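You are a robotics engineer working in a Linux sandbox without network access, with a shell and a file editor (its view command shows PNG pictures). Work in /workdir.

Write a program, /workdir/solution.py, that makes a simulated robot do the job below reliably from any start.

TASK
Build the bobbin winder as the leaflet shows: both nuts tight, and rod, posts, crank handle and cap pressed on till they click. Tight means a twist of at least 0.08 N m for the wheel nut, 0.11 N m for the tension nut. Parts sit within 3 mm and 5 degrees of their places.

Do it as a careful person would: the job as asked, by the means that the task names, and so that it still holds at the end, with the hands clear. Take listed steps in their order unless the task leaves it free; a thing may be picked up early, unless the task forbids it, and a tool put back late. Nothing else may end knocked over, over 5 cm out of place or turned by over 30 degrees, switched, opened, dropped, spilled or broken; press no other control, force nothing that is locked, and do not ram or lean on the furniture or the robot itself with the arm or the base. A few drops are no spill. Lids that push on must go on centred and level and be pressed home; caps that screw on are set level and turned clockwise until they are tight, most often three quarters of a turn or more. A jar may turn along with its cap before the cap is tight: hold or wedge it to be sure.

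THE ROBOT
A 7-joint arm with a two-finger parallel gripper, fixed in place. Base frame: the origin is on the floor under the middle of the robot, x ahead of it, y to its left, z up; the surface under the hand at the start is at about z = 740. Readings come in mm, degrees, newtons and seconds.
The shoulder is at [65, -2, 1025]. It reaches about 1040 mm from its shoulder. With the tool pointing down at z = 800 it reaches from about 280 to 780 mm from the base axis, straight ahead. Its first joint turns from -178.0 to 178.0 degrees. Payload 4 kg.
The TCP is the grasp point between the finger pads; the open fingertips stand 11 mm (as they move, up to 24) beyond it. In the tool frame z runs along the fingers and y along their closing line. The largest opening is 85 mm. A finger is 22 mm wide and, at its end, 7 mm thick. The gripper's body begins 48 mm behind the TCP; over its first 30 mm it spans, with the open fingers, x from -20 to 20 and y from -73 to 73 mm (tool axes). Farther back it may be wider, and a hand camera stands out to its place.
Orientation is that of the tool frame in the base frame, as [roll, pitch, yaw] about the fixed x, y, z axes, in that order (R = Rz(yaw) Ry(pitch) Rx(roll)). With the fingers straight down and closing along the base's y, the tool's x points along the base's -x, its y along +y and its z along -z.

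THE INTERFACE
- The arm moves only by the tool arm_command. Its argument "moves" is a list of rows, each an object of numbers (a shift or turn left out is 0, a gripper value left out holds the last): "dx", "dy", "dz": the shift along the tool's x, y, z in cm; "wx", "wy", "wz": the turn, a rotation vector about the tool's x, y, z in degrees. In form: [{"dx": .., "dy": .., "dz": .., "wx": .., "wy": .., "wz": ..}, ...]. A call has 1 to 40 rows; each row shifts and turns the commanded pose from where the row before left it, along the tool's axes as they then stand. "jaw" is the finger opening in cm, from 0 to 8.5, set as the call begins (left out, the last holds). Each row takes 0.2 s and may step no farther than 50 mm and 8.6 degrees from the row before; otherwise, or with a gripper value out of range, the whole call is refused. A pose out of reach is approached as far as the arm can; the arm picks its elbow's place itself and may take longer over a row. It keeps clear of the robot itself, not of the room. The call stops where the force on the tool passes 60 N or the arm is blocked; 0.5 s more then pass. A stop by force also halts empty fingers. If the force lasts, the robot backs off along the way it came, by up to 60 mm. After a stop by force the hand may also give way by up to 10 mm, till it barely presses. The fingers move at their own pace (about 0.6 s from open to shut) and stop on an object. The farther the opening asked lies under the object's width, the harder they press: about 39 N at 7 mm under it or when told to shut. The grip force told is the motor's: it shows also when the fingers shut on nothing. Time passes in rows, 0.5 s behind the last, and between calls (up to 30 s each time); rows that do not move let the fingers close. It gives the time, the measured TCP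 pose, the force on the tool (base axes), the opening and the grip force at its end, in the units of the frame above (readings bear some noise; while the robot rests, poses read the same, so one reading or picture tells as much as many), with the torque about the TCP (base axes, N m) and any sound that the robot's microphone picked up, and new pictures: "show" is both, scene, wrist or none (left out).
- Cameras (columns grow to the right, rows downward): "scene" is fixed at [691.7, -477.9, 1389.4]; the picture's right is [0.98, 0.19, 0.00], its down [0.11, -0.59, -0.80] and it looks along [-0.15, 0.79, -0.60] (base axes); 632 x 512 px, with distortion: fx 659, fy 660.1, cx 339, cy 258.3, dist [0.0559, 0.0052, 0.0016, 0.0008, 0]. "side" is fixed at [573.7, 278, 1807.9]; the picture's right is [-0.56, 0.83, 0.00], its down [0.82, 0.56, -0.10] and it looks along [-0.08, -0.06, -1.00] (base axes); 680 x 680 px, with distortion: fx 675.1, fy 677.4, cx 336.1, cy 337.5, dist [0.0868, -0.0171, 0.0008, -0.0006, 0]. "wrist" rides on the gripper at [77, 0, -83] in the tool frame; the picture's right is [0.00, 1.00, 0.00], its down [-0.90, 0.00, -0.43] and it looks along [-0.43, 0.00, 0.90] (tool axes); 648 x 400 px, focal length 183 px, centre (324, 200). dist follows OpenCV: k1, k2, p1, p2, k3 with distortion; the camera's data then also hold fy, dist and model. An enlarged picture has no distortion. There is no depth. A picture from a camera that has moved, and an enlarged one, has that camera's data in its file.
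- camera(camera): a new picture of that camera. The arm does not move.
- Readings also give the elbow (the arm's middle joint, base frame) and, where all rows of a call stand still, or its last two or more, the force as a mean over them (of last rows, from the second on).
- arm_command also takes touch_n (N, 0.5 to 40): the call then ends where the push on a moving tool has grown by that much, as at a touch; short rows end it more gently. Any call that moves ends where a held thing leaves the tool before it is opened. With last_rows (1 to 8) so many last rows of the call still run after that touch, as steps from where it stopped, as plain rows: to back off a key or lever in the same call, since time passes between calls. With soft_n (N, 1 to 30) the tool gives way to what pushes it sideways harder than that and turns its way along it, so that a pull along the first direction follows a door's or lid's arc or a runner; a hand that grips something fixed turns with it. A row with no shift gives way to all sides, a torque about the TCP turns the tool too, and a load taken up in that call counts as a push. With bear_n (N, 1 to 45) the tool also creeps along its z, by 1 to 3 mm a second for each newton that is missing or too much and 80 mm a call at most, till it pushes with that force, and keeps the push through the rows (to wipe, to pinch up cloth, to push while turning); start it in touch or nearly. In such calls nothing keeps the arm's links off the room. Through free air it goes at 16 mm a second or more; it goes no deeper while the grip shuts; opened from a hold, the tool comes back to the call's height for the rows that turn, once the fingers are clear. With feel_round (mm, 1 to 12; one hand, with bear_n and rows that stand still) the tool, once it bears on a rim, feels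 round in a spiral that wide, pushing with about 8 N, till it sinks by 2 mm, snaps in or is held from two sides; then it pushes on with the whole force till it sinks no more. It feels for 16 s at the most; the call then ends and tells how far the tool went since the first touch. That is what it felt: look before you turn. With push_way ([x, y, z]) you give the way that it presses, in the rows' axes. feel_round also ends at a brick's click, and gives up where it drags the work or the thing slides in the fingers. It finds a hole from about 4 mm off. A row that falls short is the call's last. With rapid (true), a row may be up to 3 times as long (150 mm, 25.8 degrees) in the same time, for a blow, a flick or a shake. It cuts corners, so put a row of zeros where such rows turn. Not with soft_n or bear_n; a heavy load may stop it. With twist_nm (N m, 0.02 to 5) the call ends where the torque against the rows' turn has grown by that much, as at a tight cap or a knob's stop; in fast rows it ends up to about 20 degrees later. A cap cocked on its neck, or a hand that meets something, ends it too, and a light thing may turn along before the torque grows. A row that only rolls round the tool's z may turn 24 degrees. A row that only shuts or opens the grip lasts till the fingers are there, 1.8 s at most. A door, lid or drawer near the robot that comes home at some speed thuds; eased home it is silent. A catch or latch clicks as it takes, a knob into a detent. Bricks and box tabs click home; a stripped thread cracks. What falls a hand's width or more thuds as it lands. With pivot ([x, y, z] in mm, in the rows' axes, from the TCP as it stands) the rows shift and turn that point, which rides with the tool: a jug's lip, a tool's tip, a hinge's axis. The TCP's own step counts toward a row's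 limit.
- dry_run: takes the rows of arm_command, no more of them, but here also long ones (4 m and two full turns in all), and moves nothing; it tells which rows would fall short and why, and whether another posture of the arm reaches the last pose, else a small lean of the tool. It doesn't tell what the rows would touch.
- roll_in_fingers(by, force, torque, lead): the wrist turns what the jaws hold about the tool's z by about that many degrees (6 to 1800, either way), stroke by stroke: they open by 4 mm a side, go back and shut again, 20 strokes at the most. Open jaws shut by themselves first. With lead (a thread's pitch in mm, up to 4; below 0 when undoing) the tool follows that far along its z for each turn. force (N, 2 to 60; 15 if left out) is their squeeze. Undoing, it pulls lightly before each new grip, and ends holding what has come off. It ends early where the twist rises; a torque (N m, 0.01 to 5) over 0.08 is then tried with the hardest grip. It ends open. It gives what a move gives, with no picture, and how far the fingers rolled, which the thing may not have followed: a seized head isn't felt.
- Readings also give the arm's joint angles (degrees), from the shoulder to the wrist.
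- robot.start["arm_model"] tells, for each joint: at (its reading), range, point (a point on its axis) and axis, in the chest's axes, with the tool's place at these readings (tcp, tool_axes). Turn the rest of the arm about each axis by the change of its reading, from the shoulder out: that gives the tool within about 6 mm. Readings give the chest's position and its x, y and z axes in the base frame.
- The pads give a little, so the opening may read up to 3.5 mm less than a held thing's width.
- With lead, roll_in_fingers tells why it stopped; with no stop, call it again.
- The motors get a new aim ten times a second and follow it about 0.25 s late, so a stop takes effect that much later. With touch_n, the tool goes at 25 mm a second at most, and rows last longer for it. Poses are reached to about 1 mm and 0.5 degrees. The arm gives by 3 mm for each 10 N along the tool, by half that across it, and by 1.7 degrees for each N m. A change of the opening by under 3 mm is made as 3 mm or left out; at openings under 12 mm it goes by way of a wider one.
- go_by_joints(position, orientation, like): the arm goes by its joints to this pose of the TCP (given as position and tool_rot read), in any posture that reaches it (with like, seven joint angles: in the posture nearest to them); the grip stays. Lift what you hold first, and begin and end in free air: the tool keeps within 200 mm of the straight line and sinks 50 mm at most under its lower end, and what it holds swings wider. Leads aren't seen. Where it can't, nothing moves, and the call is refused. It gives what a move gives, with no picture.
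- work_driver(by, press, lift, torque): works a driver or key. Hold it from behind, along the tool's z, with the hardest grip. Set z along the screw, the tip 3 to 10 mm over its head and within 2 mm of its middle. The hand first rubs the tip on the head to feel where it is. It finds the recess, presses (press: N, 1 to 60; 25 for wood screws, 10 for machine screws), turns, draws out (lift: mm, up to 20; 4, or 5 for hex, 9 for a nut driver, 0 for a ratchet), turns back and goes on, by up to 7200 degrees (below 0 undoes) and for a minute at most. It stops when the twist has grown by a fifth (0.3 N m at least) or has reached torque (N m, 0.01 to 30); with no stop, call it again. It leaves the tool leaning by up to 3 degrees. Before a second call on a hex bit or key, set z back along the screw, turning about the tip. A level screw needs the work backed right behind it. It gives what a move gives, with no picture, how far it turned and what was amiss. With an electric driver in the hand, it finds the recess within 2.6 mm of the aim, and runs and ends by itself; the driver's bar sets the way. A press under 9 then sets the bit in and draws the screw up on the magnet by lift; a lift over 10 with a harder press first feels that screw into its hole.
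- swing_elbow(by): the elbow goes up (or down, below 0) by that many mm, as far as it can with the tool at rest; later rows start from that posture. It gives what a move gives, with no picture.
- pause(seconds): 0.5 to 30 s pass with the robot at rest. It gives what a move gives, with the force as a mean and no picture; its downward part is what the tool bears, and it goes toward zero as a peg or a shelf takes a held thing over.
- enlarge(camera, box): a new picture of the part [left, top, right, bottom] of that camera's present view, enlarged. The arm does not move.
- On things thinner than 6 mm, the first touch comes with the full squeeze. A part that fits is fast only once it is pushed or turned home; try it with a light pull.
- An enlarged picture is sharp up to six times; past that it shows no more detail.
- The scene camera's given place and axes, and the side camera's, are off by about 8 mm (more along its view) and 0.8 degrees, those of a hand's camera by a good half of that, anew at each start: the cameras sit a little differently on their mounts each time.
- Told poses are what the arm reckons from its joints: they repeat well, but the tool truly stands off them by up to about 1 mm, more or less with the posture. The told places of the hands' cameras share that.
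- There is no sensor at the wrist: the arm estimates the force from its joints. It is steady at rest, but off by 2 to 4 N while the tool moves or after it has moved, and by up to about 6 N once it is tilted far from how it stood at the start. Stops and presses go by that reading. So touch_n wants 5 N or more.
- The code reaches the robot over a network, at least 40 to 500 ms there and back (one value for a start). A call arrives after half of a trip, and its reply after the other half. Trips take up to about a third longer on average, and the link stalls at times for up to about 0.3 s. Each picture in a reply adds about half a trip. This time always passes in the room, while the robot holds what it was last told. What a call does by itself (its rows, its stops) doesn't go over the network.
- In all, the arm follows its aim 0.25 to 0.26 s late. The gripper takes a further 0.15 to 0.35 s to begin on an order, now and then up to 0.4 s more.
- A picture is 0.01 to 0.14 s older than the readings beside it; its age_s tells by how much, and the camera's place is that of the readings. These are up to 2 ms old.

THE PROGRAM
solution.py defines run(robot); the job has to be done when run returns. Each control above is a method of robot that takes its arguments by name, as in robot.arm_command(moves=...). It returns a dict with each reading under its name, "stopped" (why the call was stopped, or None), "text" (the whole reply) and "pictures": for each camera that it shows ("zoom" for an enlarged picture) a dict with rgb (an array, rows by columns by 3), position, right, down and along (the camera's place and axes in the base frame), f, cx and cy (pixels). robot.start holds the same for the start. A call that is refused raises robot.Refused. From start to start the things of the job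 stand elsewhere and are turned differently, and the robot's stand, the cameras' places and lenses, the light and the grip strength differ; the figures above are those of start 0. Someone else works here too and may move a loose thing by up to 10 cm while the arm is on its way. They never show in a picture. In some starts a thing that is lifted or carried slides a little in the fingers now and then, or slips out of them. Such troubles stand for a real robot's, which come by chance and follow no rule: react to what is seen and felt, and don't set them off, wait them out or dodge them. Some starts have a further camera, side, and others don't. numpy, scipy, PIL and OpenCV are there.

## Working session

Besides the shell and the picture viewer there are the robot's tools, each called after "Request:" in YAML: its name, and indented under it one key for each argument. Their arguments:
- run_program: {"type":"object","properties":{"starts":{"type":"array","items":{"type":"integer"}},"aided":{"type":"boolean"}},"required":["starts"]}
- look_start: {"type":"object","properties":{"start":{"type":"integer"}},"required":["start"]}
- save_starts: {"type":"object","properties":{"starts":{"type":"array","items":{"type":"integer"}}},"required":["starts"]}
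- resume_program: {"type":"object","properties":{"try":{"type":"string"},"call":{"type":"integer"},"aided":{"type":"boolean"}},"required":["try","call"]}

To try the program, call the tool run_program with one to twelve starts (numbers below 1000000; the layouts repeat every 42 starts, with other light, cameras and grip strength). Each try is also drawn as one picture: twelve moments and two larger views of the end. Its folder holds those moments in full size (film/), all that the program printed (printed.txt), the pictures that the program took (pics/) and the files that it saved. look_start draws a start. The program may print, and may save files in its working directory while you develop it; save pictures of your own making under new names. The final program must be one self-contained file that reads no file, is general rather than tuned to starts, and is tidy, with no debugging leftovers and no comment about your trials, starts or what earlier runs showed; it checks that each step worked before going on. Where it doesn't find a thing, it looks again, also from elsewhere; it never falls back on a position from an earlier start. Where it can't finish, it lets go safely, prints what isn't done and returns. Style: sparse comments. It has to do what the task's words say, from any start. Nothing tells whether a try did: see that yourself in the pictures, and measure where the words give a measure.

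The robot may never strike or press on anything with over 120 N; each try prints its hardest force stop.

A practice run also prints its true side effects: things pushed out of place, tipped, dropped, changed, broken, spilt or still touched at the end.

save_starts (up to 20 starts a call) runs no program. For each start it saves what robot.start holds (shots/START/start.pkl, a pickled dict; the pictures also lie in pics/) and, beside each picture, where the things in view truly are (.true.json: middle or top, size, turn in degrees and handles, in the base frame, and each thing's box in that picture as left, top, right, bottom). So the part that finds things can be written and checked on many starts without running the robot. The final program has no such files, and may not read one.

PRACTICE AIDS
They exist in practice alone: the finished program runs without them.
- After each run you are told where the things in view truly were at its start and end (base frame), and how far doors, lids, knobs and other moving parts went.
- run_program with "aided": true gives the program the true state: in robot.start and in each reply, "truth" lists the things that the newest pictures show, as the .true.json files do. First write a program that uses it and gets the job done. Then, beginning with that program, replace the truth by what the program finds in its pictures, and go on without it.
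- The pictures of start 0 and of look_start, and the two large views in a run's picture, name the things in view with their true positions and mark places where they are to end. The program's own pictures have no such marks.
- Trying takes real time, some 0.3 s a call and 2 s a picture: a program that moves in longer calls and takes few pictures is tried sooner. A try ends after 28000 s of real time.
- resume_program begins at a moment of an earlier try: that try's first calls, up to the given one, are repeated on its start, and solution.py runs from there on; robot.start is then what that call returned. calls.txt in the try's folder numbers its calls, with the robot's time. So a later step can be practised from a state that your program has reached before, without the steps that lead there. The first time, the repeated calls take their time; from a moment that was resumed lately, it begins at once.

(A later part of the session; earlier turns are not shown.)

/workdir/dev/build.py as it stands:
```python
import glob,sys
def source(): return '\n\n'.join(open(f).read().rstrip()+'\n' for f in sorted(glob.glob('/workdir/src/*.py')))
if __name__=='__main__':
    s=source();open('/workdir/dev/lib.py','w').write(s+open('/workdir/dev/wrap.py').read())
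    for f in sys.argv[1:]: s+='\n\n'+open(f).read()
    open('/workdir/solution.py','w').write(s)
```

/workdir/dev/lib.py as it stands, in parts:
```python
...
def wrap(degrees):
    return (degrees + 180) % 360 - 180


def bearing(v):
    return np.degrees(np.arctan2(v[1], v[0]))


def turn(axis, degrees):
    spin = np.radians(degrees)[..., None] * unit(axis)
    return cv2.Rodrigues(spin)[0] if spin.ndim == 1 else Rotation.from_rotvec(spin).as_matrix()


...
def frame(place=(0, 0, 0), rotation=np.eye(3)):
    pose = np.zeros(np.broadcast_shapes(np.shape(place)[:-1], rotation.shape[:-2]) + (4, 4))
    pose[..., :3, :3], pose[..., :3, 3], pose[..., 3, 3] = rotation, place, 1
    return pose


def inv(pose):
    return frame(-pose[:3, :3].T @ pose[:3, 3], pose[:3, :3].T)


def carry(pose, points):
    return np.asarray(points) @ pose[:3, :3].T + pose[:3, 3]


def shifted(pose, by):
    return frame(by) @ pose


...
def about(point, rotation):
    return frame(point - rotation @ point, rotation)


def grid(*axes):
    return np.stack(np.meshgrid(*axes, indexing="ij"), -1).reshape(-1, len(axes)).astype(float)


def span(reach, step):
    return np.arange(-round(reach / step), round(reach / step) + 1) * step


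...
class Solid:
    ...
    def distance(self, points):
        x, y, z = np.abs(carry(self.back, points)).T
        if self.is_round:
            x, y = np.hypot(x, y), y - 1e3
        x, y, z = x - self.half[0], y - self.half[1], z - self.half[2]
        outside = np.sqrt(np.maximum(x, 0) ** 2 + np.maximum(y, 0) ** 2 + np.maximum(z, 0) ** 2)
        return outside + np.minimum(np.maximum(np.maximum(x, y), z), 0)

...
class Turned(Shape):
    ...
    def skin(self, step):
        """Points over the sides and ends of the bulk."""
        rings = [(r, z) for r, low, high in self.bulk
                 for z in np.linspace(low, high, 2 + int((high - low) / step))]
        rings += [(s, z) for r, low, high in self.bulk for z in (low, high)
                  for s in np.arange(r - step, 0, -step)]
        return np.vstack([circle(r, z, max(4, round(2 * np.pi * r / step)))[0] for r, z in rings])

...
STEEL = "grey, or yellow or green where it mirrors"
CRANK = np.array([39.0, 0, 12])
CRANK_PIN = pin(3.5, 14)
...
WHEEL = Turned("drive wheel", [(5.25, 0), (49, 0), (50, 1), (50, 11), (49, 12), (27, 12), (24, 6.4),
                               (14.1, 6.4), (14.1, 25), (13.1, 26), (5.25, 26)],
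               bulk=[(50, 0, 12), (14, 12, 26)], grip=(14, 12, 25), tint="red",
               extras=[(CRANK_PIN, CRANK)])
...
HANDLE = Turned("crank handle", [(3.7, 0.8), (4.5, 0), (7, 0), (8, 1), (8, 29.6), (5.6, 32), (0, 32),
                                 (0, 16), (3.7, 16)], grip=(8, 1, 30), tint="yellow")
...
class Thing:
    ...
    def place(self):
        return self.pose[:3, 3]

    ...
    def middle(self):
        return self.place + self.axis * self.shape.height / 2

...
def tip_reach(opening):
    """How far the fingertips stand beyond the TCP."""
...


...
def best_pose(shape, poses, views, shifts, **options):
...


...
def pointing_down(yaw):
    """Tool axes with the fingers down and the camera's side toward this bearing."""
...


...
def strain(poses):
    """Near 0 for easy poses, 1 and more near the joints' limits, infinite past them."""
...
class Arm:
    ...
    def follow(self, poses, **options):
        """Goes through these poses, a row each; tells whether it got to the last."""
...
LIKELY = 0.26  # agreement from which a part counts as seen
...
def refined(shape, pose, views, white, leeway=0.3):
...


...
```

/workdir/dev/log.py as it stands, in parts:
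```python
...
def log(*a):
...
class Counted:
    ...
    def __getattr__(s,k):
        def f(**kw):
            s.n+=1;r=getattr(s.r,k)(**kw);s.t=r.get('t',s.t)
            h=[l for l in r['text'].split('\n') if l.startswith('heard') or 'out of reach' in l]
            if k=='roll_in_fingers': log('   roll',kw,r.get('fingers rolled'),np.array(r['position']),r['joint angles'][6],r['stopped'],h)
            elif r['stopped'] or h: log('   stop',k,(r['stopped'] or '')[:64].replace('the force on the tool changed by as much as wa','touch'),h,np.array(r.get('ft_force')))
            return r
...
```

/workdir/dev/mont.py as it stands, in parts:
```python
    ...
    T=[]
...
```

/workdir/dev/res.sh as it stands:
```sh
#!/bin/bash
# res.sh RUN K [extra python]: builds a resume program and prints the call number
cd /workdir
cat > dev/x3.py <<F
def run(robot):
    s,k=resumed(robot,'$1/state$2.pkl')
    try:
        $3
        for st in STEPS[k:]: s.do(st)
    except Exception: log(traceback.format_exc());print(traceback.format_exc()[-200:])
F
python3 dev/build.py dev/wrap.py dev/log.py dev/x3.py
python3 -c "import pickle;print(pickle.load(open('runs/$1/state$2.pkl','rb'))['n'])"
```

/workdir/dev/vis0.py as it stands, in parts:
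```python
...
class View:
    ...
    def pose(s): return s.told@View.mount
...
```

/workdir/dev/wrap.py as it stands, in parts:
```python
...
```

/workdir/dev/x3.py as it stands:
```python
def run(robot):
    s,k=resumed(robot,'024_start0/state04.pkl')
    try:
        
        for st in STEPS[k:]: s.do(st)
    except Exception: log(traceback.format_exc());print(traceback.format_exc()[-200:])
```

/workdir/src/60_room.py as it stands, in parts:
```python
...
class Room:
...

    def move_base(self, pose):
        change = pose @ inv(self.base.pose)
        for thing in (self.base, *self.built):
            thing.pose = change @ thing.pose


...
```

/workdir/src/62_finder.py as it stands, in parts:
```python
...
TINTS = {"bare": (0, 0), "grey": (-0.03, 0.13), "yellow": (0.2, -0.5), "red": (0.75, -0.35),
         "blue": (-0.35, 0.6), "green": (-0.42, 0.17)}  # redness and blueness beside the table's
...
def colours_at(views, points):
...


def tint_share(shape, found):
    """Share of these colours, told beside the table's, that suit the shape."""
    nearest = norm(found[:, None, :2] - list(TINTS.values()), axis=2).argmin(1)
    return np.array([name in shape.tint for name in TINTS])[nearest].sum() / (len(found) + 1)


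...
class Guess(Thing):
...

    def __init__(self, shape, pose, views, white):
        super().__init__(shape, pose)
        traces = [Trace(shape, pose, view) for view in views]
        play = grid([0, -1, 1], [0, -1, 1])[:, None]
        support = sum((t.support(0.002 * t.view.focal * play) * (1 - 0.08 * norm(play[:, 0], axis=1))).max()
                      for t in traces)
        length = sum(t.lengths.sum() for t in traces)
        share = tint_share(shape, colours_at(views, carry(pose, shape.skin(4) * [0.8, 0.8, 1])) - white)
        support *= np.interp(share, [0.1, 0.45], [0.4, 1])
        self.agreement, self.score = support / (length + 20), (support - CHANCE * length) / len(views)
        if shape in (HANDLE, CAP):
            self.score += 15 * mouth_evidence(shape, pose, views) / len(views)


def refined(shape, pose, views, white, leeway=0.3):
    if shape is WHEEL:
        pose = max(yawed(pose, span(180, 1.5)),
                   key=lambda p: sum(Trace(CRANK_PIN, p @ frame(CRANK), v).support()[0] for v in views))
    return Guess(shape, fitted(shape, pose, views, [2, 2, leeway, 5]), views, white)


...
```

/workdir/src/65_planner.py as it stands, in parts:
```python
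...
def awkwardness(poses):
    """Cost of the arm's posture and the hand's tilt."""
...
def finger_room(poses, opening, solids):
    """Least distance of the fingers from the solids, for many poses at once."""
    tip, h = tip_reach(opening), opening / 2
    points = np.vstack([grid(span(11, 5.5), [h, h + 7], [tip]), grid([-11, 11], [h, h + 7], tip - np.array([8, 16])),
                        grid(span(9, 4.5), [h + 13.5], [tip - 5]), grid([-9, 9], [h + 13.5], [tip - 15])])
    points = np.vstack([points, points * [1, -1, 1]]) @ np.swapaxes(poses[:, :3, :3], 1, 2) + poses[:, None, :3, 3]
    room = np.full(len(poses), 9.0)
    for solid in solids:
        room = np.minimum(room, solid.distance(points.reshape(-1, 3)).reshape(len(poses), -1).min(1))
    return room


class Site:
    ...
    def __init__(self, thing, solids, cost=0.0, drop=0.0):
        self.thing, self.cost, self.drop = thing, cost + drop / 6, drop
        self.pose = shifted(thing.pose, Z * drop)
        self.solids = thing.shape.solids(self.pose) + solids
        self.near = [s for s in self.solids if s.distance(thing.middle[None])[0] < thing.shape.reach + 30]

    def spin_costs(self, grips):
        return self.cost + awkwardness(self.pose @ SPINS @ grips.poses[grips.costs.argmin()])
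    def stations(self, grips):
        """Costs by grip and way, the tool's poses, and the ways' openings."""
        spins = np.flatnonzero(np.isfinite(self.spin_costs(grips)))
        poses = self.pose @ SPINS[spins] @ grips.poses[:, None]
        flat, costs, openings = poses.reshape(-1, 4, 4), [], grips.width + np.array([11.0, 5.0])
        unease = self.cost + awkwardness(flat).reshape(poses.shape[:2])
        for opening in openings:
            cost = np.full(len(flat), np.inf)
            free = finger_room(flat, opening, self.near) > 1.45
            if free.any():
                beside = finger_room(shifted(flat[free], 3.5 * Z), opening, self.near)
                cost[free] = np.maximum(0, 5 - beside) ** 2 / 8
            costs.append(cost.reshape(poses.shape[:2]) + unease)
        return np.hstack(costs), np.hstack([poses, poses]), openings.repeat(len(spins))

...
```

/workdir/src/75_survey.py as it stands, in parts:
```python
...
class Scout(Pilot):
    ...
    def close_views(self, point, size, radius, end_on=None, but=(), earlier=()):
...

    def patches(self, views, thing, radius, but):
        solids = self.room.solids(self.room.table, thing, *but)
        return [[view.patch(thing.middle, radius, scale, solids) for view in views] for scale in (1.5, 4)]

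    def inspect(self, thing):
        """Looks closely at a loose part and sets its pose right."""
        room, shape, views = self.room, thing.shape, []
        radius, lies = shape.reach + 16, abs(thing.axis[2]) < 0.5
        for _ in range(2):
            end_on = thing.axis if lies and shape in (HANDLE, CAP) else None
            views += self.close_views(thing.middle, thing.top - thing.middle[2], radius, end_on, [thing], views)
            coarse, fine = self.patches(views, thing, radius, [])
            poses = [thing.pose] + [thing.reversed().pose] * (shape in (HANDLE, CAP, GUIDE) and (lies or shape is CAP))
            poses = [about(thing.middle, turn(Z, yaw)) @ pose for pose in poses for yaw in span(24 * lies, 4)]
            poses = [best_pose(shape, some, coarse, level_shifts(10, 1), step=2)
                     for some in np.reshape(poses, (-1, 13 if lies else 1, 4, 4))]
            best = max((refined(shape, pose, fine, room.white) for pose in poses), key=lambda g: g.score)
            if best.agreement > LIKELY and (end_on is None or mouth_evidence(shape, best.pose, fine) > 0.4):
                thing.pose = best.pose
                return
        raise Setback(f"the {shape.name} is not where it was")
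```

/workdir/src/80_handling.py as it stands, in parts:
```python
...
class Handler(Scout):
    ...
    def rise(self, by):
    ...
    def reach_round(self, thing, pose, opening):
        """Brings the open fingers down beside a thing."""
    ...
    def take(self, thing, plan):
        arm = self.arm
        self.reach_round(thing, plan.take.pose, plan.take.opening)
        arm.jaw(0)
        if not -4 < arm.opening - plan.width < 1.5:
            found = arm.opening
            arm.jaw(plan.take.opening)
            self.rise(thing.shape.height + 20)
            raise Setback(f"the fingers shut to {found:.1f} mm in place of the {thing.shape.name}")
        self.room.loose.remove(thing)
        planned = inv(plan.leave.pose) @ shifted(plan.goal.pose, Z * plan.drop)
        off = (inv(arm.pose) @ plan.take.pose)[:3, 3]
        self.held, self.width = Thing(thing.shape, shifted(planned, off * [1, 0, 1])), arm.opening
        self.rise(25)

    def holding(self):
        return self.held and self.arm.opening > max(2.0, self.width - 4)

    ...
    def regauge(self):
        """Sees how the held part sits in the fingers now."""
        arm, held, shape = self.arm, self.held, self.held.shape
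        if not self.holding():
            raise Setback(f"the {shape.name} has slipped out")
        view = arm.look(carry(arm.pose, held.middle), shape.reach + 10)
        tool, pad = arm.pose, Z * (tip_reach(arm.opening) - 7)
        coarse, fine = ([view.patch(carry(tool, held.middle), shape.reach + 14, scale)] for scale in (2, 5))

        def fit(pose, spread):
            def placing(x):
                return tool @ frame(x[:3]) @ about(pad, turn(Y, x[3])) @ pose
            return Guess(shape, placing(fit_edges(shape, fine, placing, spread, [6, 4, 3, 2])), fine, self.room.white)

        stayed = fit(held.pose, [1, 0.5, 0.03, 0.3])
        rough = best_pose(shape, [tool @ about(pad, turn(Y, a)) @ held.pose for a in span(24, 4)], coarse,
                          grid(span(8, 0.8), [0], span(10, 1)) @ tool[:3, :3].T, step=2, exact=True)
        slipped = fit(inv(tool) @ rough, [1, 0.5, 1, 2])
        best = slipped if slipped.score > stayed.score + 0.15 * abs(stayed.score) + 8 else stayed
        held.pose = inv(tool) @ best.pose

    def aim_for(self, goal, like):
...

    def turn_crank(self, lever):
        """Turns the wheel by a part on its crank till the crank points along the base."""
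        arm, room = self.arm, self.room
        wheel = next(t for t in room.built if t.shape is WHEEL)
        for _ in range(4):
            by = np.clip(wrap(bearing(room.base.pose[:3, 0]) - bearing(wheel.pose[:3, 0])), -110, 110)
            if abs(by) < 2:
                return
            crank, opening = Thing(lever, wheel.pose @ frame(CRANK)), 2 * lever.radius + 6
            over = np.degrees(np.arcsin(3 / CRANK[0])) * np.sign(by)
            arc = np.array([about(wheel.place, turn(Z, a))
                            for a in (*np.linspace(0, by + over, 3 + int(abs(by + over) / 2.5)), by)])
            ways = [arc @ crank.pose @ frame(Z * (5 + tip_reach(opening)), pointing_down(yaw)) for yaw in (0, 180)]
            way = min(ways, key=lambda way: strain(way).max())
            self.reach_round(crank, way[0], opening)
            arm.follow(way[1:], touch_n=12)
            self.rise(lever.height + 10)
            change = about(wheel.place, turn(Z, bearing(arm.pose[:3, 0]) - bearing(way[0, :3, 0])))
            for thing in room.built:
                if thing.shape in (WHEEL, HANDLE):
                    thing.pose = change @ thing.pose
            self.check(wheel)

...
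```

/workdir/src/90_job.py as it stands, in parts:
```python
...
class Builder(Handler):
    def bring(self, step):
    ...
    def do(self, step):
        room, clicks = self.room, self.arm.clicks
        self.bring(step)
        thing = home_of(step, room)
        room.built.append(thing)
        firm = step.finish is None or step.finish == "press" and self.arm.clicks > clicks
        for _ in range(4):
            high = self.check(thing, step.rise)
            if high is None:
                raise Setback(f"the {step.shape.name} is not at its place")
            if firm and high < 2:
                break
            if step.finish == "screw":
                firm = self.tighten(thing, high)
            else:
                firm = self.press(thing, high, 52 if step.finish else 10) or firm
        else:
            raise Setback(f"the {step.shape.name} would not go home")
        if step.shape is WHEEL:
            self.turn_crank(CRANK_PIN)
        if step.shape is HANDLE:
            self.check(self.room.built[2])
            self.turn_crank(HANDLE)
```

```bash
cd /workdir && sed -i 's/radius, lies = shape.reach + 16, abs(thing.axis\[2\]) < 0.5/radius, lies = shape.reach + 16, bool(abs(thing.axis[2]) < 0.5)/' src/75_survey.py && grep -v '^  File\|^    ' runs/026_start0/log.txt | cut -c1-190 | tail -14; dev/res.sh 026_start0 05
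```

```text
442 491   lower (4, 8) [ 0.3   0.41 -0.46] F [-0.5  0.3  1.2]
444 494    stop arm_command stopped in row 8: touch [] [0.2 0.9 1.1]
445 495   lower (1.2, 7) [-0.1  -0.29  2.84] F [-2.1 -2.   5.3]
454 505  check wheel nut 6.80 [ 0.62 -0.22  6.8 ] a 0.53
456 510   lower (3, 9) [-0.25  0.06  0.62] F [-0.6  1.2  1.7]
457 574    roll {'by': 900, 'lead': 1, 'torque': 0.2} 870.00 [577.1 206.5 832.6] -166.90 None []
458 646    roll {'by': 900, 'lead': 1, 'torque': 0.2} 900.00 [576.2 206.7 830.8] -168.00 None []
459 695    roll {'by': 900, 'lead': 1, 'torque': 0.2} 373.00 [576.3 206.4 830.5] -39.30 the twist at the wrist rose to the torque asked for []
460 706    roll {'by': 90, 'lead': 1, 'torque': 0.3} 2.00 [576.3 206.3 830.7] -40.40 the twist at the wrist rose to the torque asked for []
467 715  check wheel nut 0.29 [ 0.17 -0.49  0.29] a 0.50
467 715 STEP 5 crank handle cpu 1.65
475 728 Traceback (most recent call last):
TypeError: can't multiply sequence by non-int of type 'numpy.bool'

467
```

Request:
resume_program:
  try: "026_start0"
  call: 467
  aided: true

```text
start 0: the program ran to its end; ended at 840 s after 84 calls; force stops 0; side effects: none; picture: runs/027_start0/film.png
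truly, at the start (base frame, mm): winder base middle [506.0, 265.0, 775.0], turned -44.0 degrees; brass collar middle [433.0, 618.0, 745.0], turned -44.0 degrees; brass collar middle [261.0, 555.0, 745.0], turned -46.0 degrees; drive wheel middle [676.0, 40.0, 753.0], turned 147.0 degrees; tyred spindle middle [672.0, 332.0, 764.0], turned -86.0 degrees; tension disc middle [250.0, 371.0, 766.0], turned -45.0 degrees; tension disc middle [291.0, 330.0, 766.0], turned -45.0 degrees; tension spring middle [480.0, 605.0, 748.0], turned 87.0 degrees; spool seat middle [815.0, 108.0, 744.0], turned 121.0 degrees; large spool middle [465.0, 104.0, 769.0], turned 38.0 degrees; metal bobbin middle [552.0, 455.0, 745.0], turned -151.0 degrees; metal bobbin middle [401.0, 223.0, 745.0], turned 117.0 degrees; metal bobbin middle [501.0, 513.0, 745.0], turned -55.0 degrees; wheel nut middle [221.0, 514.0, 746.0], turned 57.0 degrees; crank handle middle [843.0, 28.0, 748.0], turned 40.0 degrees; tension nut middle [167.0, 379.0, 746.0], turned -67.0 degrees
truly, at the end (base frame, mm): winder base middle [506.0, 265.0, 775.0], turned -44.0 degrees; drive wheel middle [577.0, 206.0, 785.0], turned -44.0 degrees; tyred spindle middle [533.0, 250.0, 796.0], turned -131.0 degrees; tension disc middle [250.0, 371.0, 766.0], turned -45.0 degrees; tension disc middle [291.0, 330.0, 766.0], turned -45.0 degrees; tension spring middle [480.0, 605.0, 748.0], turned 87.0 degrees; spool seat middle [815.0, 108.0, 744.0], turned 121.0 degrees; large spool middle [465.0, 104.0, 769.0], turned 38.0 degrees; metal bobbin middle [552.0, 455.0, 745.0], turned -151.0 degrees; metal bobbin middle [401.0, 223.0, 745.0], turned 117.0 degrees; metal bobbin middle [501.0, 513.0, 745.0], turned -55.0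 degrees; wheel nut middle [577.0, 206.0, 806.0], turned -87.0 degrees; crank handle middle [605.0, 179.0, 800.0], turned -98.0 degrees; tension nut middle [167.0, 379.0, 746.0], turned -67.0 degrees; spool rod middle [373.0, 576.0, 792.0], turned -45.0 degrees; thread guide middle [585.0, 370.0, 747.0], turned -104.0 degrees
^^^
  File "solution.py", line 1517, in reach_round
    raise Setback(f"the fingers met something beside the {thing.shape.name}")
<run_path>.Setback: the fingers met something beside the crank handle
```

```bash
cd /workdir && grep -v '^  File\|^    \|lower (4, 8)\|lower (3, 9)' runs/027_start0/log.txt | cut -c1-170 | head -150
```

```text
468 716 STEP 5 crank handle cpu 0.60
476 730  inspect crank handle [843.  28. 749.] moved [ 0.73 -0.48  0.81] tilt 90 a 0.57
476 730   plan 2.10 tilts 24 24 w 16 27.00 27.00 drop 0 held [-24.49   0.    11.44] q [ -4.  71.  -0.  40. -21.  53.  55.] [-11.  54.  -0.  81. -29.  55. 122.]
480 739   took 16.00 16.00 39.10
485 745   held [ 0.02 -0.26  0.01] 0.0deg s18 a0.32 | [ 4.8   0.28 -4.17] -7.3deg s9 a0.24 
486 748   lower (1.5, 6) [0.31 0.31 0.86] F [-0.9  0.   2.8]
500 768  inspect crank handle [610.  12. 749.] moved [-0.95  0.24  0.39] tilt 90 a 0.56
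500 768   plan 3.34 tilts 37 53 w 16 27.00 27.00 drop 0 held [ 9.44  0.   30.61] q [  21.   60.    0.   75.   38.   65. -133.] [ -8.  61.  -0.  77. -54.  72. -43.]
504 776   took 15.60 15.60 39.00
509 783   held [ 0.01 -0.06  0.  ] 0.0deg s24 a0.43 | [ 0.85  0.38 -0.25] 7.5deg s28 a0.42 
511 783   base [ 0.03 -0.49  0.13] z 762.82
514 789   lower (1.2, 7) [ 0.54 -0.16  2.17] F [-0.3 -1.7  2. ]
523 803  check crank handle 1.66 [0.43 1.29 1.66] a 0.51
525 809    stop arm_command stopped in row 18: the force on the tool changed by as much as w [] [0.4 1.2 1.5]
526 810   lower (1.5, 6) [0.56 0.13 2.78] F [-0.2 -0.9  5.7]
531 814    stop arm_command  ['heard: snap'] [ 1.3 -0.4 19.6]
539 824  check crank handle 0.20 [0.55 1.09 0.2 ] a 0.54
545 830  check drive wheel 0.25 [-0.01  0.5   0.25] a 0.48 yaw 15.97
549 837    stop arm_command stopped in row 8: touch [] [0.9 0.4 1.5]
550 838    stop arm_command stopped in row 4: touch [] [0.9 0.5 1.5]
551 840 Traceback (most recent call last):
<run_path>.Setback: the fingers met something beside the crank handle
```

```bash
cd /workdir && python3 - <<'E'
p='src/80_handling.py';s=open(p).read()
a=s.index('    def turn_crank')
s=s[:a]+'''    def turn_crank(self):
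        """Turns the wheel by its crank till that points along the base."""
        arm, room = self.arm, self.room
        wheel, handle = room.part(WHEEL), room.part(HANDLE)
        lever = HANDLE if handle else CRANK_PIN
        for _ in range(4):
            self.check(handle or wheel)
            by = np.clip(wrap(bearing(room.base.pose[:3, 0]) - bearing(wheel.pose[:3, 0])), -110, 110)
            if abs(by) < (2.5 if handle else 12):
                return
            crank, opening = Thing(lever, wheel.pose @ frame(CRANK)), 2 * lever.radius + 6
            over = np.degrees(np.arcsin(3 / CRANK[0])) * np.sign(by)
            arc = np.array([about(wheel.place, turn(Z, a))
                            for a in (*np.linspace(0, by + over, 3 + int(abs(by + over) / 2.5)), by)])
            ways = [arc @ crank.pose @ frame(Z * (5 + tip_reach(opening)), pointing_down(yaw))
                    for yaw in (0, 180)]
            way = min(ways, key=lambda way: strain(way).max())
            self.reach_round(crank, way[0], opening)
            arm.follow(way[1:], touch_n=12)
            self.rise(lever.height + 10)
            room.turn_wheel(bearing(arm.pose[:3, 0]) - bearing(way[0, :3, 0]))

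    def check(self, thing, rise=0.0):
        """How far above its place a built part is seen; None if it is not seen there."""
        room, shape, wheel = self.room, thing.shape, self.room.part(WHEEL)
        poses, radius = [thing.pose], shape.reach + 14 + rise / 3
        if shape is HANDLE:
            poses = [about(wheel.place, turn(Z, yaw)) @ thing.pose for yaw in span(35, 5)]
            radius += 15
        views = self.close_views(thing.middle, shape.height / 2, radius, but=[room.base, *room.built])
        coarse, fine = self.patches(views, thing, radius + 4)
        shifts = grid(span(2, 1), span(2, 1), np.arange(-2, rise + 3))
        seen = refined(shape, best_pose(shape, poses, coarse, shifts, exact=True), fine, room.white, 1)
        if seen.agreement < LIKELY:
            return None
        if shape in (WHEEL, HANDLE):
            crank = seen.pose[:3, 0] if shape is WHEEL else seen.place - wheel.place
            room.turn_wheel(bearing(crank) - bearing(wheel.pose[:3, 0]))
        return seen.place[2] - thing.place[2]
'''
open(p,'w').write(s)
p='src/75_survey.py';s=open(p).read()
s=s.replace("def patches(self, views, thing, radius, but):","def patches(self, views, thing, radius):").replace("self.room.table, thing, *but)","self.room.table, thing)").replace("thing, radius, [])","thing, radius)")
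open(p,'w').write(s)
p='src/60_room.py';s=open(p).read()
s=s.replace('''    def move_base(self''','''    def part(self, shape):
        return next((thing for thing in self.built if thing.shape is shape), None)

    def turn_wheel(self, by):
        change = about(self.part(WHEEL).place, turn(Z, by))
        for thing in filter(None, map(self.part, (WHEEL, HANDLE))):
            thing.pose = change @ thing.pose

    def move_base(self''')
open(p,'w').write(s)
p='src/68_steps.py';s=open(p).read()
s=s.replace("next(t for t in room.built if t.shape is WHEEL)","room.part(WHEEL)")
open(p,'w').write(s)
p='src/90_job.py';s=open(p).read()
a=s.index('        if step.shape is WHEEL:')
s=s[:a]
s=s.replace('''        self.bring(step)
''','''        if step.shape is HANDLE:
            self.turn_crank()
        self.bring(step)
''')
open(p,'w').write(s)
p='dev/log.py';s=open(p).read()
s=s.replace("[:64].replace('the force on the tool changed by as much as wa','touch')","[:58].replace('the force on the tool changed by as m','touch')")
open(p,'w').write(s)
E
cat > dev/lg.sh <<'E'
#!/bin/bash
grep -v '^  File\|^    \|lower (4, 8)\|lower (3, 9)\|touch.* \[\] ' /workdir/runs/$1/log.txt | cut -c1-170
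E
chmod +x dev/lg.sh; dev/res.sh 026_start0 05
```

```text
467
```

Request:
resume_program:
  try: "026_start0"
  call: 467
  aided: true

```text
start 0: the program ran to its end; ended at 942 s after 154 calls; force stops 0; side effects: none; picture: runs/028_start0/film.png
truly, at the start (base frame, mm): winder base middle [506.0, 265.0, 775.0], turned -44.0 degrees; brass collar middle [433.0, 618.0, 745.0], turned -44.0 degrees; brass collar middle [261.0, 555.0, 745.0], turned -46.0 degrees; drive wheel middle [676.0, 40.0, 753.0], turned 147.0 degrees; tyred spindle middle [672.0, 332.0, 764.0], turned -86.0 degrees; tension disc middle [250.0, 371.0, 766.0], turned -45.0 degrees; tension disc middle [291.0, 330.0, 766.0], turned -45.0 degrees; tension spring middle [480.0, 605.0, 748.0], turned 87.0 degrees; spool seat middle [815.0, 108.0, 744.0], turned 121.0 degrees; large spool middle [465.0, 104.0, 769.0], turned 38.0 degrees; metal bobbin middle [552.0, 455.0, 745.0], turned -151.0 degrees; metal bobbin middle [401.0, 223.0, 745.0], turned 117.0 degrees; metal bobbin middle [501.0, 513.0, 745.0], turned -55.0 degrees; wheel nut middle [221.0, 514.0, 746.0], turned 57.0 degrees; crank handle middle [843.0, 28.0, 748.0], turned 40.0 degrees; tension nut middle [167.0, 379.0, 746.0], turned -67.0 degrees
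truly, at the end (base frame, mm): winder base middle [506.0, 265.0, 775.0], turned -44.0 degrees; drive wheel middle [577.0, 206.0, 785.0], turned -46.0 degrees; tyred spindle middle [533.0, 250.0, 796.0], turned -131.0 degrees; tension disc middle [432.0, 278.0, 777.0], turned -143.0 degrees; tension disc middle [433.0, 279.0, 772.0], turned -128.0 degrees; tension spring middle [480.0, 605.0, 748.0], turned 87.0 degrees; spool seat middle [815.0, 108.0, 744.0], turned 121.0 degrees; large spool middle [465.0, 104.0, 769.0], turned 38.0 degrees; metal bobbin middle [552.0, 455.0, 745.0], turned -151.0 degrees; metal bobbin middle [401.0, 223.0, 745.0], turned 117.0 degrees; metal bobbin middle [501.0, 513.0, 745.0], turned -55.0 degrees; wheel nut middle [577.0, 206.0, 806.0], turned -87.0 degrees; crank handle middle [604.0, 178.0, 800.0], turned -72.0 degrees; tension nut middle [167.0, 379.0, 746.0], turned -67.0 degrees; spool rod middle [373.0, 576.0, 792.0], turned -45.0 degrees; thread guide middle [585.0, 370.0, 747.0], turned -104.0 degrees
(s,t,*a)
                ~~~~^^^^^^^^
  File "solution.py", line 1494, in inspect
    raise Setback(f"the {shape.name} is not where it was")
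<run_path>.Setback: the tension spring is not where it was
```

```bash
cd /workdir && dev/lg.sh 028_start0 | tail -n +16 | head -130
```

```text
537 818    stop arm_command  ['heard: snap'] [ 0.1 -0.1 19.3]
545 828  check crank handle 0.09 [-0.27  0.28  0.09] a 0.50
545 828 STEP 6 tension disc cpu 3.82
553 840  inspect tension disc [291. 330. 767.] moved [ 0.72 -0.66 -0.04] tilt 0 a 0.59
553 840   plan 0.81 tilts 0 0 w 25.00 36.00 36.00 drop 0 held [-2.   0.  19.5] q [ 55.  36.   0. 114.  -0.  30.  -3.] [ 37.  40.   0. 102.  -0.  38. -66.]
557 846   took 24.80 24.80 38.50
561 851   held [-0.18 -0.   -0.  ] -0.0deg s36 a0.43 | [ 0.75  0.01 -1.17] 1.1deg s37 a0.44 
563 851   base [-0.19 -0.51  0.01] z 762.81
566 862   lower (1.2, 7) [0.37 0.08 1.12] F [-1.3 -0.9  3.7]
575 872  check tension disc 0.57 [ 0.67 -0.03  0.57] a 0.56
575 872 STEP 7 tension disc cpu 4.35
583 884  inspect tension disc [250. 370. 767.] moved [ 0.64 -0.87 -0.  ] tilt 0 a 0.57
583 884   plan 0.75 tilts 0 0 w 25.00 36.00 36.00 drop 0 held [-2.   0.  19.5] q [ 63.  37.   0. 111.  -0.  32.  -3.] [ 37.  40.   0. 102.  -0.  39. -66.]
587 891   took 23.20 23.20 39.00
591 896   held [0.31 0.01 0.01] 0.2deg s32 a0.43 | [ 0.93  0.01 -0.82] 1.5deg s32 a0.43 
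593 896   base [ 0.15 -0.03 -0.05] z 762.76
597 907   lower (1.2, 7) [ 0.   -0.09  5.93] F [-0.5  0.7  0.3]
598 909   lower (1.2, 12) [ 0.   -0.09  5.03] F [-1.  -1.3  9.1]
607 919  check tension disc 1.22 [-0.29 -0.06  1.22] a 0.57
607 919 STEP 8 tension spring cpu 4.86
621 942  inspect tension spring [479. 605. 748.] moved [-0.17 -0.94 -0.09] tilt 0 a 0.20
621 942 Traceback (most recent call last):
<run_path>.Setback: the tension spring is not where it was
```

```bash
cd /workdir && python3 dev/mont.py 2 1200 300 runs/028_start0/d0621_see.jpg && cp runs/028_start0/d0621_see.jpg dev/m.jpg
```

```text
(no output)
```

View /workdir/dev/m.jpg

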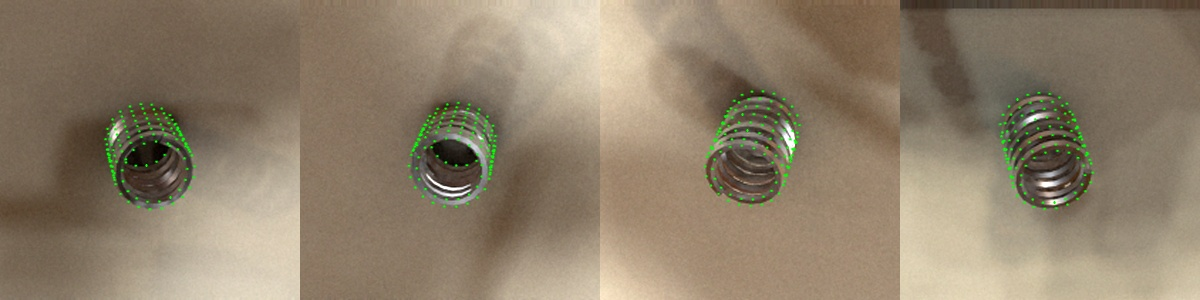

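```bash
cd /workdir && python3 - <<'E'
p='src/62_finder.py';s=open(p).read()
s=s.replace('''    return np.array([name in shape.tint for name in TINTS])[nearest].sum() / (len(found) + 1)
''','''    suits = [name in shape.tint or 0.3 * (name == "bare" and shape.tint is STEEL) for name in TINTS]
    return np.array(suits)[nearest].sum() / (len(found) + 1)
''')
s=s.replace("def __init__(self, shape, pose, views, white):","def __init__(self, shape, pose, views, white=None):")
s=s.replace('''        share = tint_share(shape, colours_at(views, carry(pose, shape.skin(4) * [0.8, 0.8, 1])) - white)
        support *= np.interp(share, [0.1, 0.45], [0.4, 1])
''','''        if white is not None:
            found = colours_at(views, carry(pose, shape.skin(4) * [0.8, 0.8, 1])) - white
            support *= np.interp(tint_share(shape, found), [0.1, 0.45], [0.4, 1])
''')
s=s.replace("def refined(shape, pose, views, white, leeway=0.3):","def refined(shape, pose, views, white=None, leeway=0.3):")
open(p,'w').write(s)
p='src/75_survey.py';s=open(p).read()
s=s.replace("refined(shape, pose, fine, room.white)","refined(shape, pose, fine)")
open(p,'w').write(s)
p='src/80_handling.py';s=open(p).read()
s=s.replace(", fine, self.room.white)",", fine)").replace("fine, room.white, 1)","fine, leeway=1)")
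open(p,'w').write(s)
p='src/65_planner.py';s=open(p).read()
s=s.replace('''        self.near = [s for s in self.solids if s.distance(thing.middle[None])[0] < thing.shape.reach + 30]
''','''        self.near = [s for s in self.solids if s.distance(thing.middle[None])[0] < thing.shape.reach + 30]
        self.neighbours = [s for s in self.near if s in solids]
''')
s=s.replace('''        unease = self.cost + awkwardness(flat).reshape(poses.shape[:2])
''','''        shuts = finger_room(flat, grips.width - 2, self.neighbours) > 0.4
        unease = np.where(shuts, self.cost + awkwardness(flat), np.inf).reshape(poses.shape[:2])
''')
open(p,'w').write(s)
E
dev/res.sh 028_start0 07
```

```text
575
```

Request:
resume_program:
  try: "028_start0"
  call: 575
  aided: true

```text
start 0: the program ran to its end; ended at 979 s after 70 calls; force stops 0; side effects: none; picture: runs/029_start0/film.png
truly, at the start (base frame, mm): winder base middle [506.0, 265.0, 775.0], turned -44.0 degrees; brass collar middle [433.0, 618.0, 745.0], turned -44.0 degrees; brass collar middle [261.0, 555.0, 745.0], turned -46.0 degrees; drive wheel middle [676.0, 40.0, 753.0], turned 147.0 degrees; tyred spindle middle [672.0, 332.0, 764.0], turned -86.0 degrees; tension disc middle [250.0, 371.0, 766.0], turned -45.0 degrees; tension disc middle [291.0, 330.0, 766.0], turned -45.0 degrees; tension spring middle [480.0, 605.0, 748.0], turned 87.0 degrees; spool seat middle [815.0, 108.0, 744.0], turned 121.0 degrees; large spool middle [465.0, 104.0, 769.0], turned 38.0 degrees; metal bobbin middle [552.0, 455.0, 745.0], turned -151.0 degrees; metal bobbin middle [401.0, 223.0, 745.0], turned 117.0 degrees; metal bobbin middle [501.0, 513.0, 745.0], turned -55.0 degrees;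 wheel nut middle [221.0, 514.0, 746.0], turned 57.0 degrees; crank handle middle [843.0, 28.0, 748.0], turned 40.0 degrees; tension nut middle [167.0, 379.0, 746.0], turned -67.0 degrees
truly, at the end (base frame, mm): winder base middle [506.0, 265.0, 775.0], turned -44.0 degrees; brass collar middle [533.0, 249.0, 767.0], turned -97.0 degrees; drive wheel middle [577.0, 206.0, 785.0], turned -46.0 degrees; tyred spindle middle [533.0, 250.0, 796.0], turned -131.0 degrees; tension disc middle [433.0, 278.0, 777.0], turned -23.0 degrees; tension disc middle [432.0, 278.0, 772.0], turned -127.0 degrees; tension spring middle [430.0, 303.0, 768.0], turned 177.0 degrees; spool seat middle [815.0, 108.0, 744.0], turned 121.0 degrees; large spool middle [465.0, 104.0, 769.0], turned 38.0 degrees; metal bobbin middle [552.0, 455.0, 745.0], turned -151.0 degrees; metal bobbin middle [401.0, 223.0, 745.0], turned 117.0 degrees; metal bobbin middle [501.0, 513.0, 745.0], turned -55.0 degrees; wheel nut middle [577.0, 206.0, 806.0], turned -87.0 degrees; crank handle middle [604.0, 178.0, 800.0], turned -72.0 degrees; tension nut middle [167.0, 379.0, 746.0], turned -67.0 degrees; spool rod middle [373.0, 576.0, 792.0], turned -45.0 degrees
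, line 1806, in f
    r=old(s,*a,**k)
  File "solution.py", line 1758, in do
    raise Setback(f"the {step.shape.name} is not at its place")
<run_path>.Setback: the tension spring is not at its place
```

```bash
cd /workdir && dev/lg.sh 029_start0 | head -130
```

```text
576 873 STEP 7 tension disc cpu 0.46
584 884  inspect tension disc [250. 371. 767.] moved [ 0.52 -0.84 -0.07] tilt 0 a 0.56
584 884   plan 1.26 tilts 12 12 w 25.00 36.00 36.00 drop 0 held [ 4.93  0.   18.35] q [63. 43.  0. 99.  1. 50.  3.] [43. 44.  0. 93. 11. 51. 40.]
588 892   took 22.80 22.80 38.60
593 897   held [-0.13  0.02  0.  ] -0.1deg s40 a0.51 | [-6.83  0.2   9.06] -5.5deg s25 a0.37 
595 897   base [ 0.22  0.02 -0.1 ] z 762.71
599 909   lower (1.2, 7) [0.2  0.16 7.42] F [-0.1  0.7  0.7]
600 911   lower (1.2, 12) [0.2  0.16 6.72] F [-0.7  0.   0.3]
609 921  check tension disc 1.16 [ 0.29 -0.07  1.16] a 0.55
609 921 STEP 8 tension spring cpu 1.13
617 931  inspect tension spring [480. 605. 748.] moved [ 0.04 -1.07 -0.09] tilt 0 a 0.36
617 931   plan 1.01 tilts 12 12 w 13.60 24.60 24.60 drop 0 held [-2.79 -0.   27.94] q [ 59.  68.   0.  42.   9.  61. -48.] [ 29.  37.   0. 106. -20.  36.  93.]
621 940   took 12.80 12.80 38.60
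626 947   held [-0.38  0.12 -0.  ] -0.0deg s17 a0.28 | [-6.48 -0.25 -1.11] -22.9deg s47 a0.43 SLID
628 947   base [-0.16 -0.25 -0.12] z 762.59
633 959   lower (1.2, 7) [-1.14  6.48  0.95] F [-0.6  5.6  2.1]
645 978  check tension spring None [ 2.33  1.9  -2.12] a 0.05
645 978 Traceback (most recent call last):
<run_path>.Setback: the tension spring is not at its place
```

```bash
cd /workdir && python3 dev/mont.py 4 300 300 runs/029_start0/d0593_held.jpg runs/029_start0/d0626_held.jpg runs/028_start0/d0*_held.jpg runs/024_start0/d0407_held.jpg runs/023_start0/d0186_held.jpg; grep -n "^59[5-9]\|^600" runs/029_start0/log.txt; python3 - <<'E'
import cv2,numpy as np
a=cv2.imread('/workdir/dev/m.png');b=np.hstack([cv2.imread('/workdir/runs/029_start0/d0609_check.jpg'),cv2.imread('/workdir/runs/028_start0/d0575_check.jpg')])
cv2.imwrite('/workdir/dev/m.png',np.vstack([a,b]))
E
```

```text
7:595 897   base [ 0.22  0.02 -0.1 ] z 762.71
8:596 899   lower (4, 8) [-0.4  -0.14  0.72] F [1.3 0.4 0.3]
9:598 907    stop arm_command stopped in row 30: touchuc [] [1.6 0.8 1.2]
10:599 909    stop arm_command stopped in row 5: touchuch [] [1.6 0.7 1.4]
11:599 909   lower (1.2, 7) [0.2  0.16 7.42] F [-0.1  0.7  0.7]
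12:600 911    stop arm_command stopped in row 6: touchuch [] [0.9 0.7 1.7]
13:600 911   lower (1.2, 12) [0.2  0.16 6.72] F [-0.7  0.   0.3]
```

View /workdir/dev/m.png

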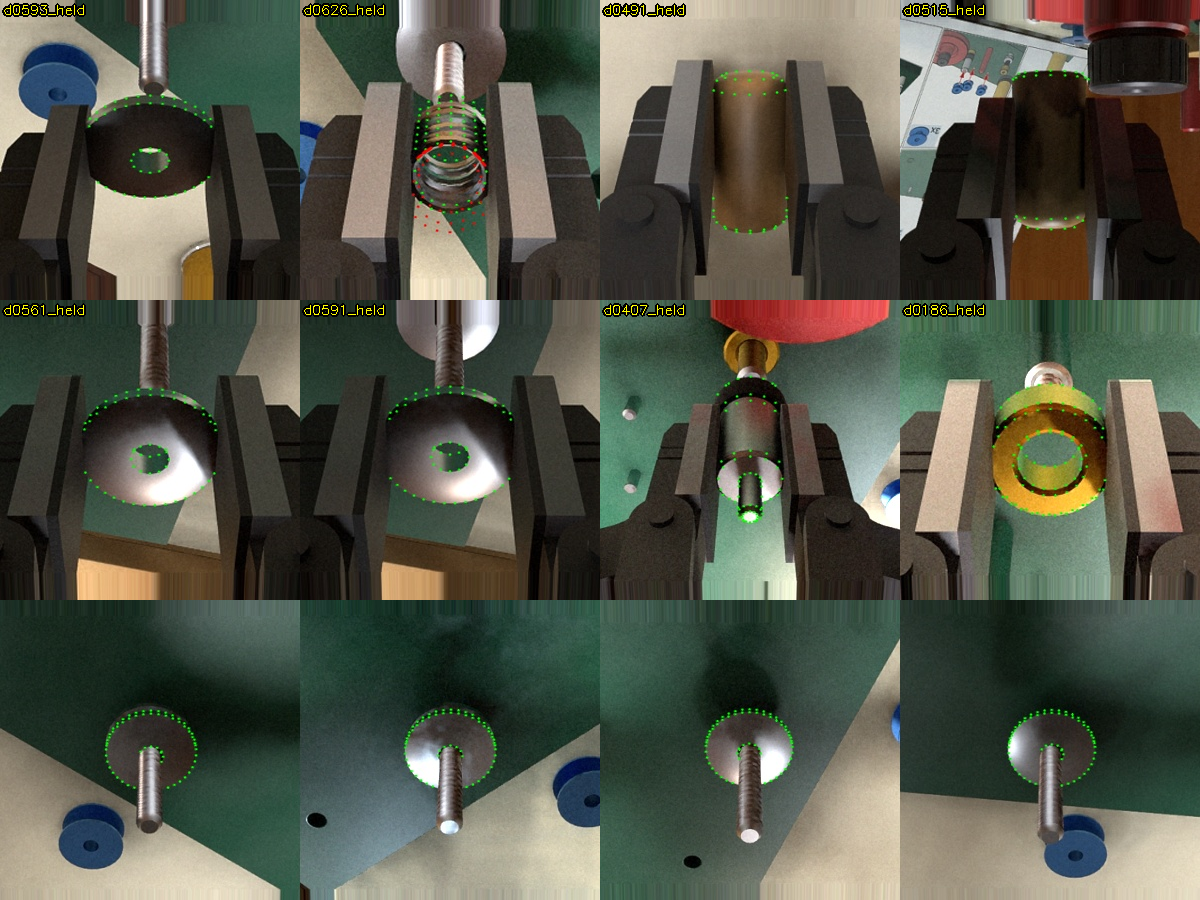

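```bash
cd /workdir && python3 - <<'E'
p='src/80_handling.py';s=open(p).read()
s=s.replace('''        self.held, self.width = Thing(thing.shape, shifted(planned, off * [1, 0, 1])), arm.opening
        self.rise(25)
''','''        self.held, self.width = Thing(thing.shape, shifted(planned, off * [1, 0, 1])), arm.opening
        self.first_fit = 0
        self.first_fit = self.regauge()
        self.rise(25)
''')
s=s.replace('''        best = slipped if slipped.score > stayed.score + 0.15 * abs(stayed.score) + 8 else stayed
        held.pose = inv(tool) @ best.pose
''','''        worse = stayed.agreement < 0.8 * self.first_fit
        best = slipped if worse and slipped.score > stayed.score + 0.15 * abs(stayed.score) + 8 else stayed
        held.pose = inv(tool) @ best.pose
        return best.agreement
''')
open(p,'w').write(s)
p='src/65_planner.py';s=open(p).read()
a=s.index('    points = np.vstack([grid(span(11, 5.5)');b=s.index('    room = np.full(len(poses), 9.0)')
s=s[:a]+'''    points = np.vstack([grid(span(11, 5.5), [0, 7], [0]), grid([-11, 11], [0, 7], [-8, -16]),
                        grid(span(5.5, 5.5), [0], [-4, -8]), grid(span(9, 4.5), [13.5], [-5]),
                        grid([-9, 9], [13.5], [-15])]) + [0, opening / 2, tip_reach(opening)]
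    points = np.vstack([points, points * [1, -1, 1]]) @ np.swapaxes(poses[:, :3, :3], 1, 2)
    points += poses[:, None, :3, 3]
'''+s[b:]
s=s.replace("    tip, h = tip_reach(opening), opening / 2\n","")
open(p,'w').write(s)
p='dev/log.py';s=open(p).read()
s=s.replace("(r['stopped'] or '')[:58].replace('the force on the tool changed by as m','touch')","(r['stopped'] or '').split(';')[0].replace('the force on the tool changed by as much as was asked','touch')")
open(p,'w').write(s)
E
dev/res.sh 028_start0 07
```

```text
575
```

Request:
resume_program:
  try: "028_start0"
  call: 575
  aided: true

```text
start 0: the program ran to its end; ended at 1338 s after 208 calls; force stops 0; side effects: none; picture: runs/030_start0/film.png
truly, at the start (base frame, mm): winder base middle [506.0, 265.0, 775.0], turned -44.0 degrees; brass collar middle [433.0, 618.0, 745.0], turned -44.0 degrees; brass collar middle [261.0, 555.0, 745.0], turned -46.0 degrees; drive wheel middle [676.0, 40.0, 753.0], turned 147.0 degrees; tyred spindle middle [672.0, 332.0, 764.0], turned -86.0 degrees; tension disc middle [250.0, 371.0, 766.0], turned -45.0 degrees; tension disc middle [291.0, 330.0, 766.0], turned -45.0 degrees; tension spring middle [480.0, 605.0, 748.0], turned 87.0 degrees; spool seat middle [815.0, 108.0, 744.0], turned 121.0 degrees; large spool middle [465.0, 104.0, 769.0], turned 38.0 degrees; metal bobbin middle [552.0, 455.0, 745.0], turned -151.0 degrees; metal bobbin middle [401.0, 223.0, 745.0], turned 117.0 degrees; metal bobbin middle [501.0, 513.0, 745.0], turned -55.0 degrees; wheel nut middle [221.0, 514.0, 746.0], turned 57.0 degrees; crank handle middle [843.0, 28.0, 748.0], turned 40.0 degrees; tension nut middle [167.0, 379.0, 746.0], turned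 -67.0 degrees
truly, at the end (base frame, mm): winder base middle [506.0, 265.0, 775.0], turned -44.0 degrees; drive wheel middle [577.0, 206.0, 785.0], turned -46.0 degrees; tyred spindle middle [533.0, 250.0, 796.0], turned -131.0 degrees; tension disc middle [432.0, 279.0, 777.0], turned -141.0 degrees; tension disc middle [433.0, 278.0, 772.0], turned -127.0 degrees; tension spring middle [432.0, 279.0, 788.0], turned 170.0 degrees; spool seat middle [815.0, 108.0, 744.0], turned 121.0 degrees; large spool middle [465.0, 104.0, 769.0], turned 38.0 degrees; metal bobbin middle [552.0, 455.0, 745.0], turned -151.0 degrees; metal bobbin middle [401.0, 223.0, 745.0], turned 117.0 degrees; metal bobbin middle [501.0, 513.0, 745.0], turned -55.0 degrees; wheel nut middle [577.0, 206.0, 806.0], turned -87.0 degrees; crank handle middle [604.0, 178.0, 800.0], turned -72.0 degrees; tension nut middle [432.0, 278.0, 802.0], turned -137.0 degrees; spool rod middle [373.0, 576.0, 792.0], turned -45.0 degrees; thread guide middle [600.0, 42.0, 747.0], turned 95.0 degrees
lf.bring(step)
    ~~~~~~~~~~^^^^^^
  File "solution.py", line 1750, in bring
    raise Setback(f"there is no way to take the {shape.name}")
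<run_path>.Setback: there is no way to take the white post
```

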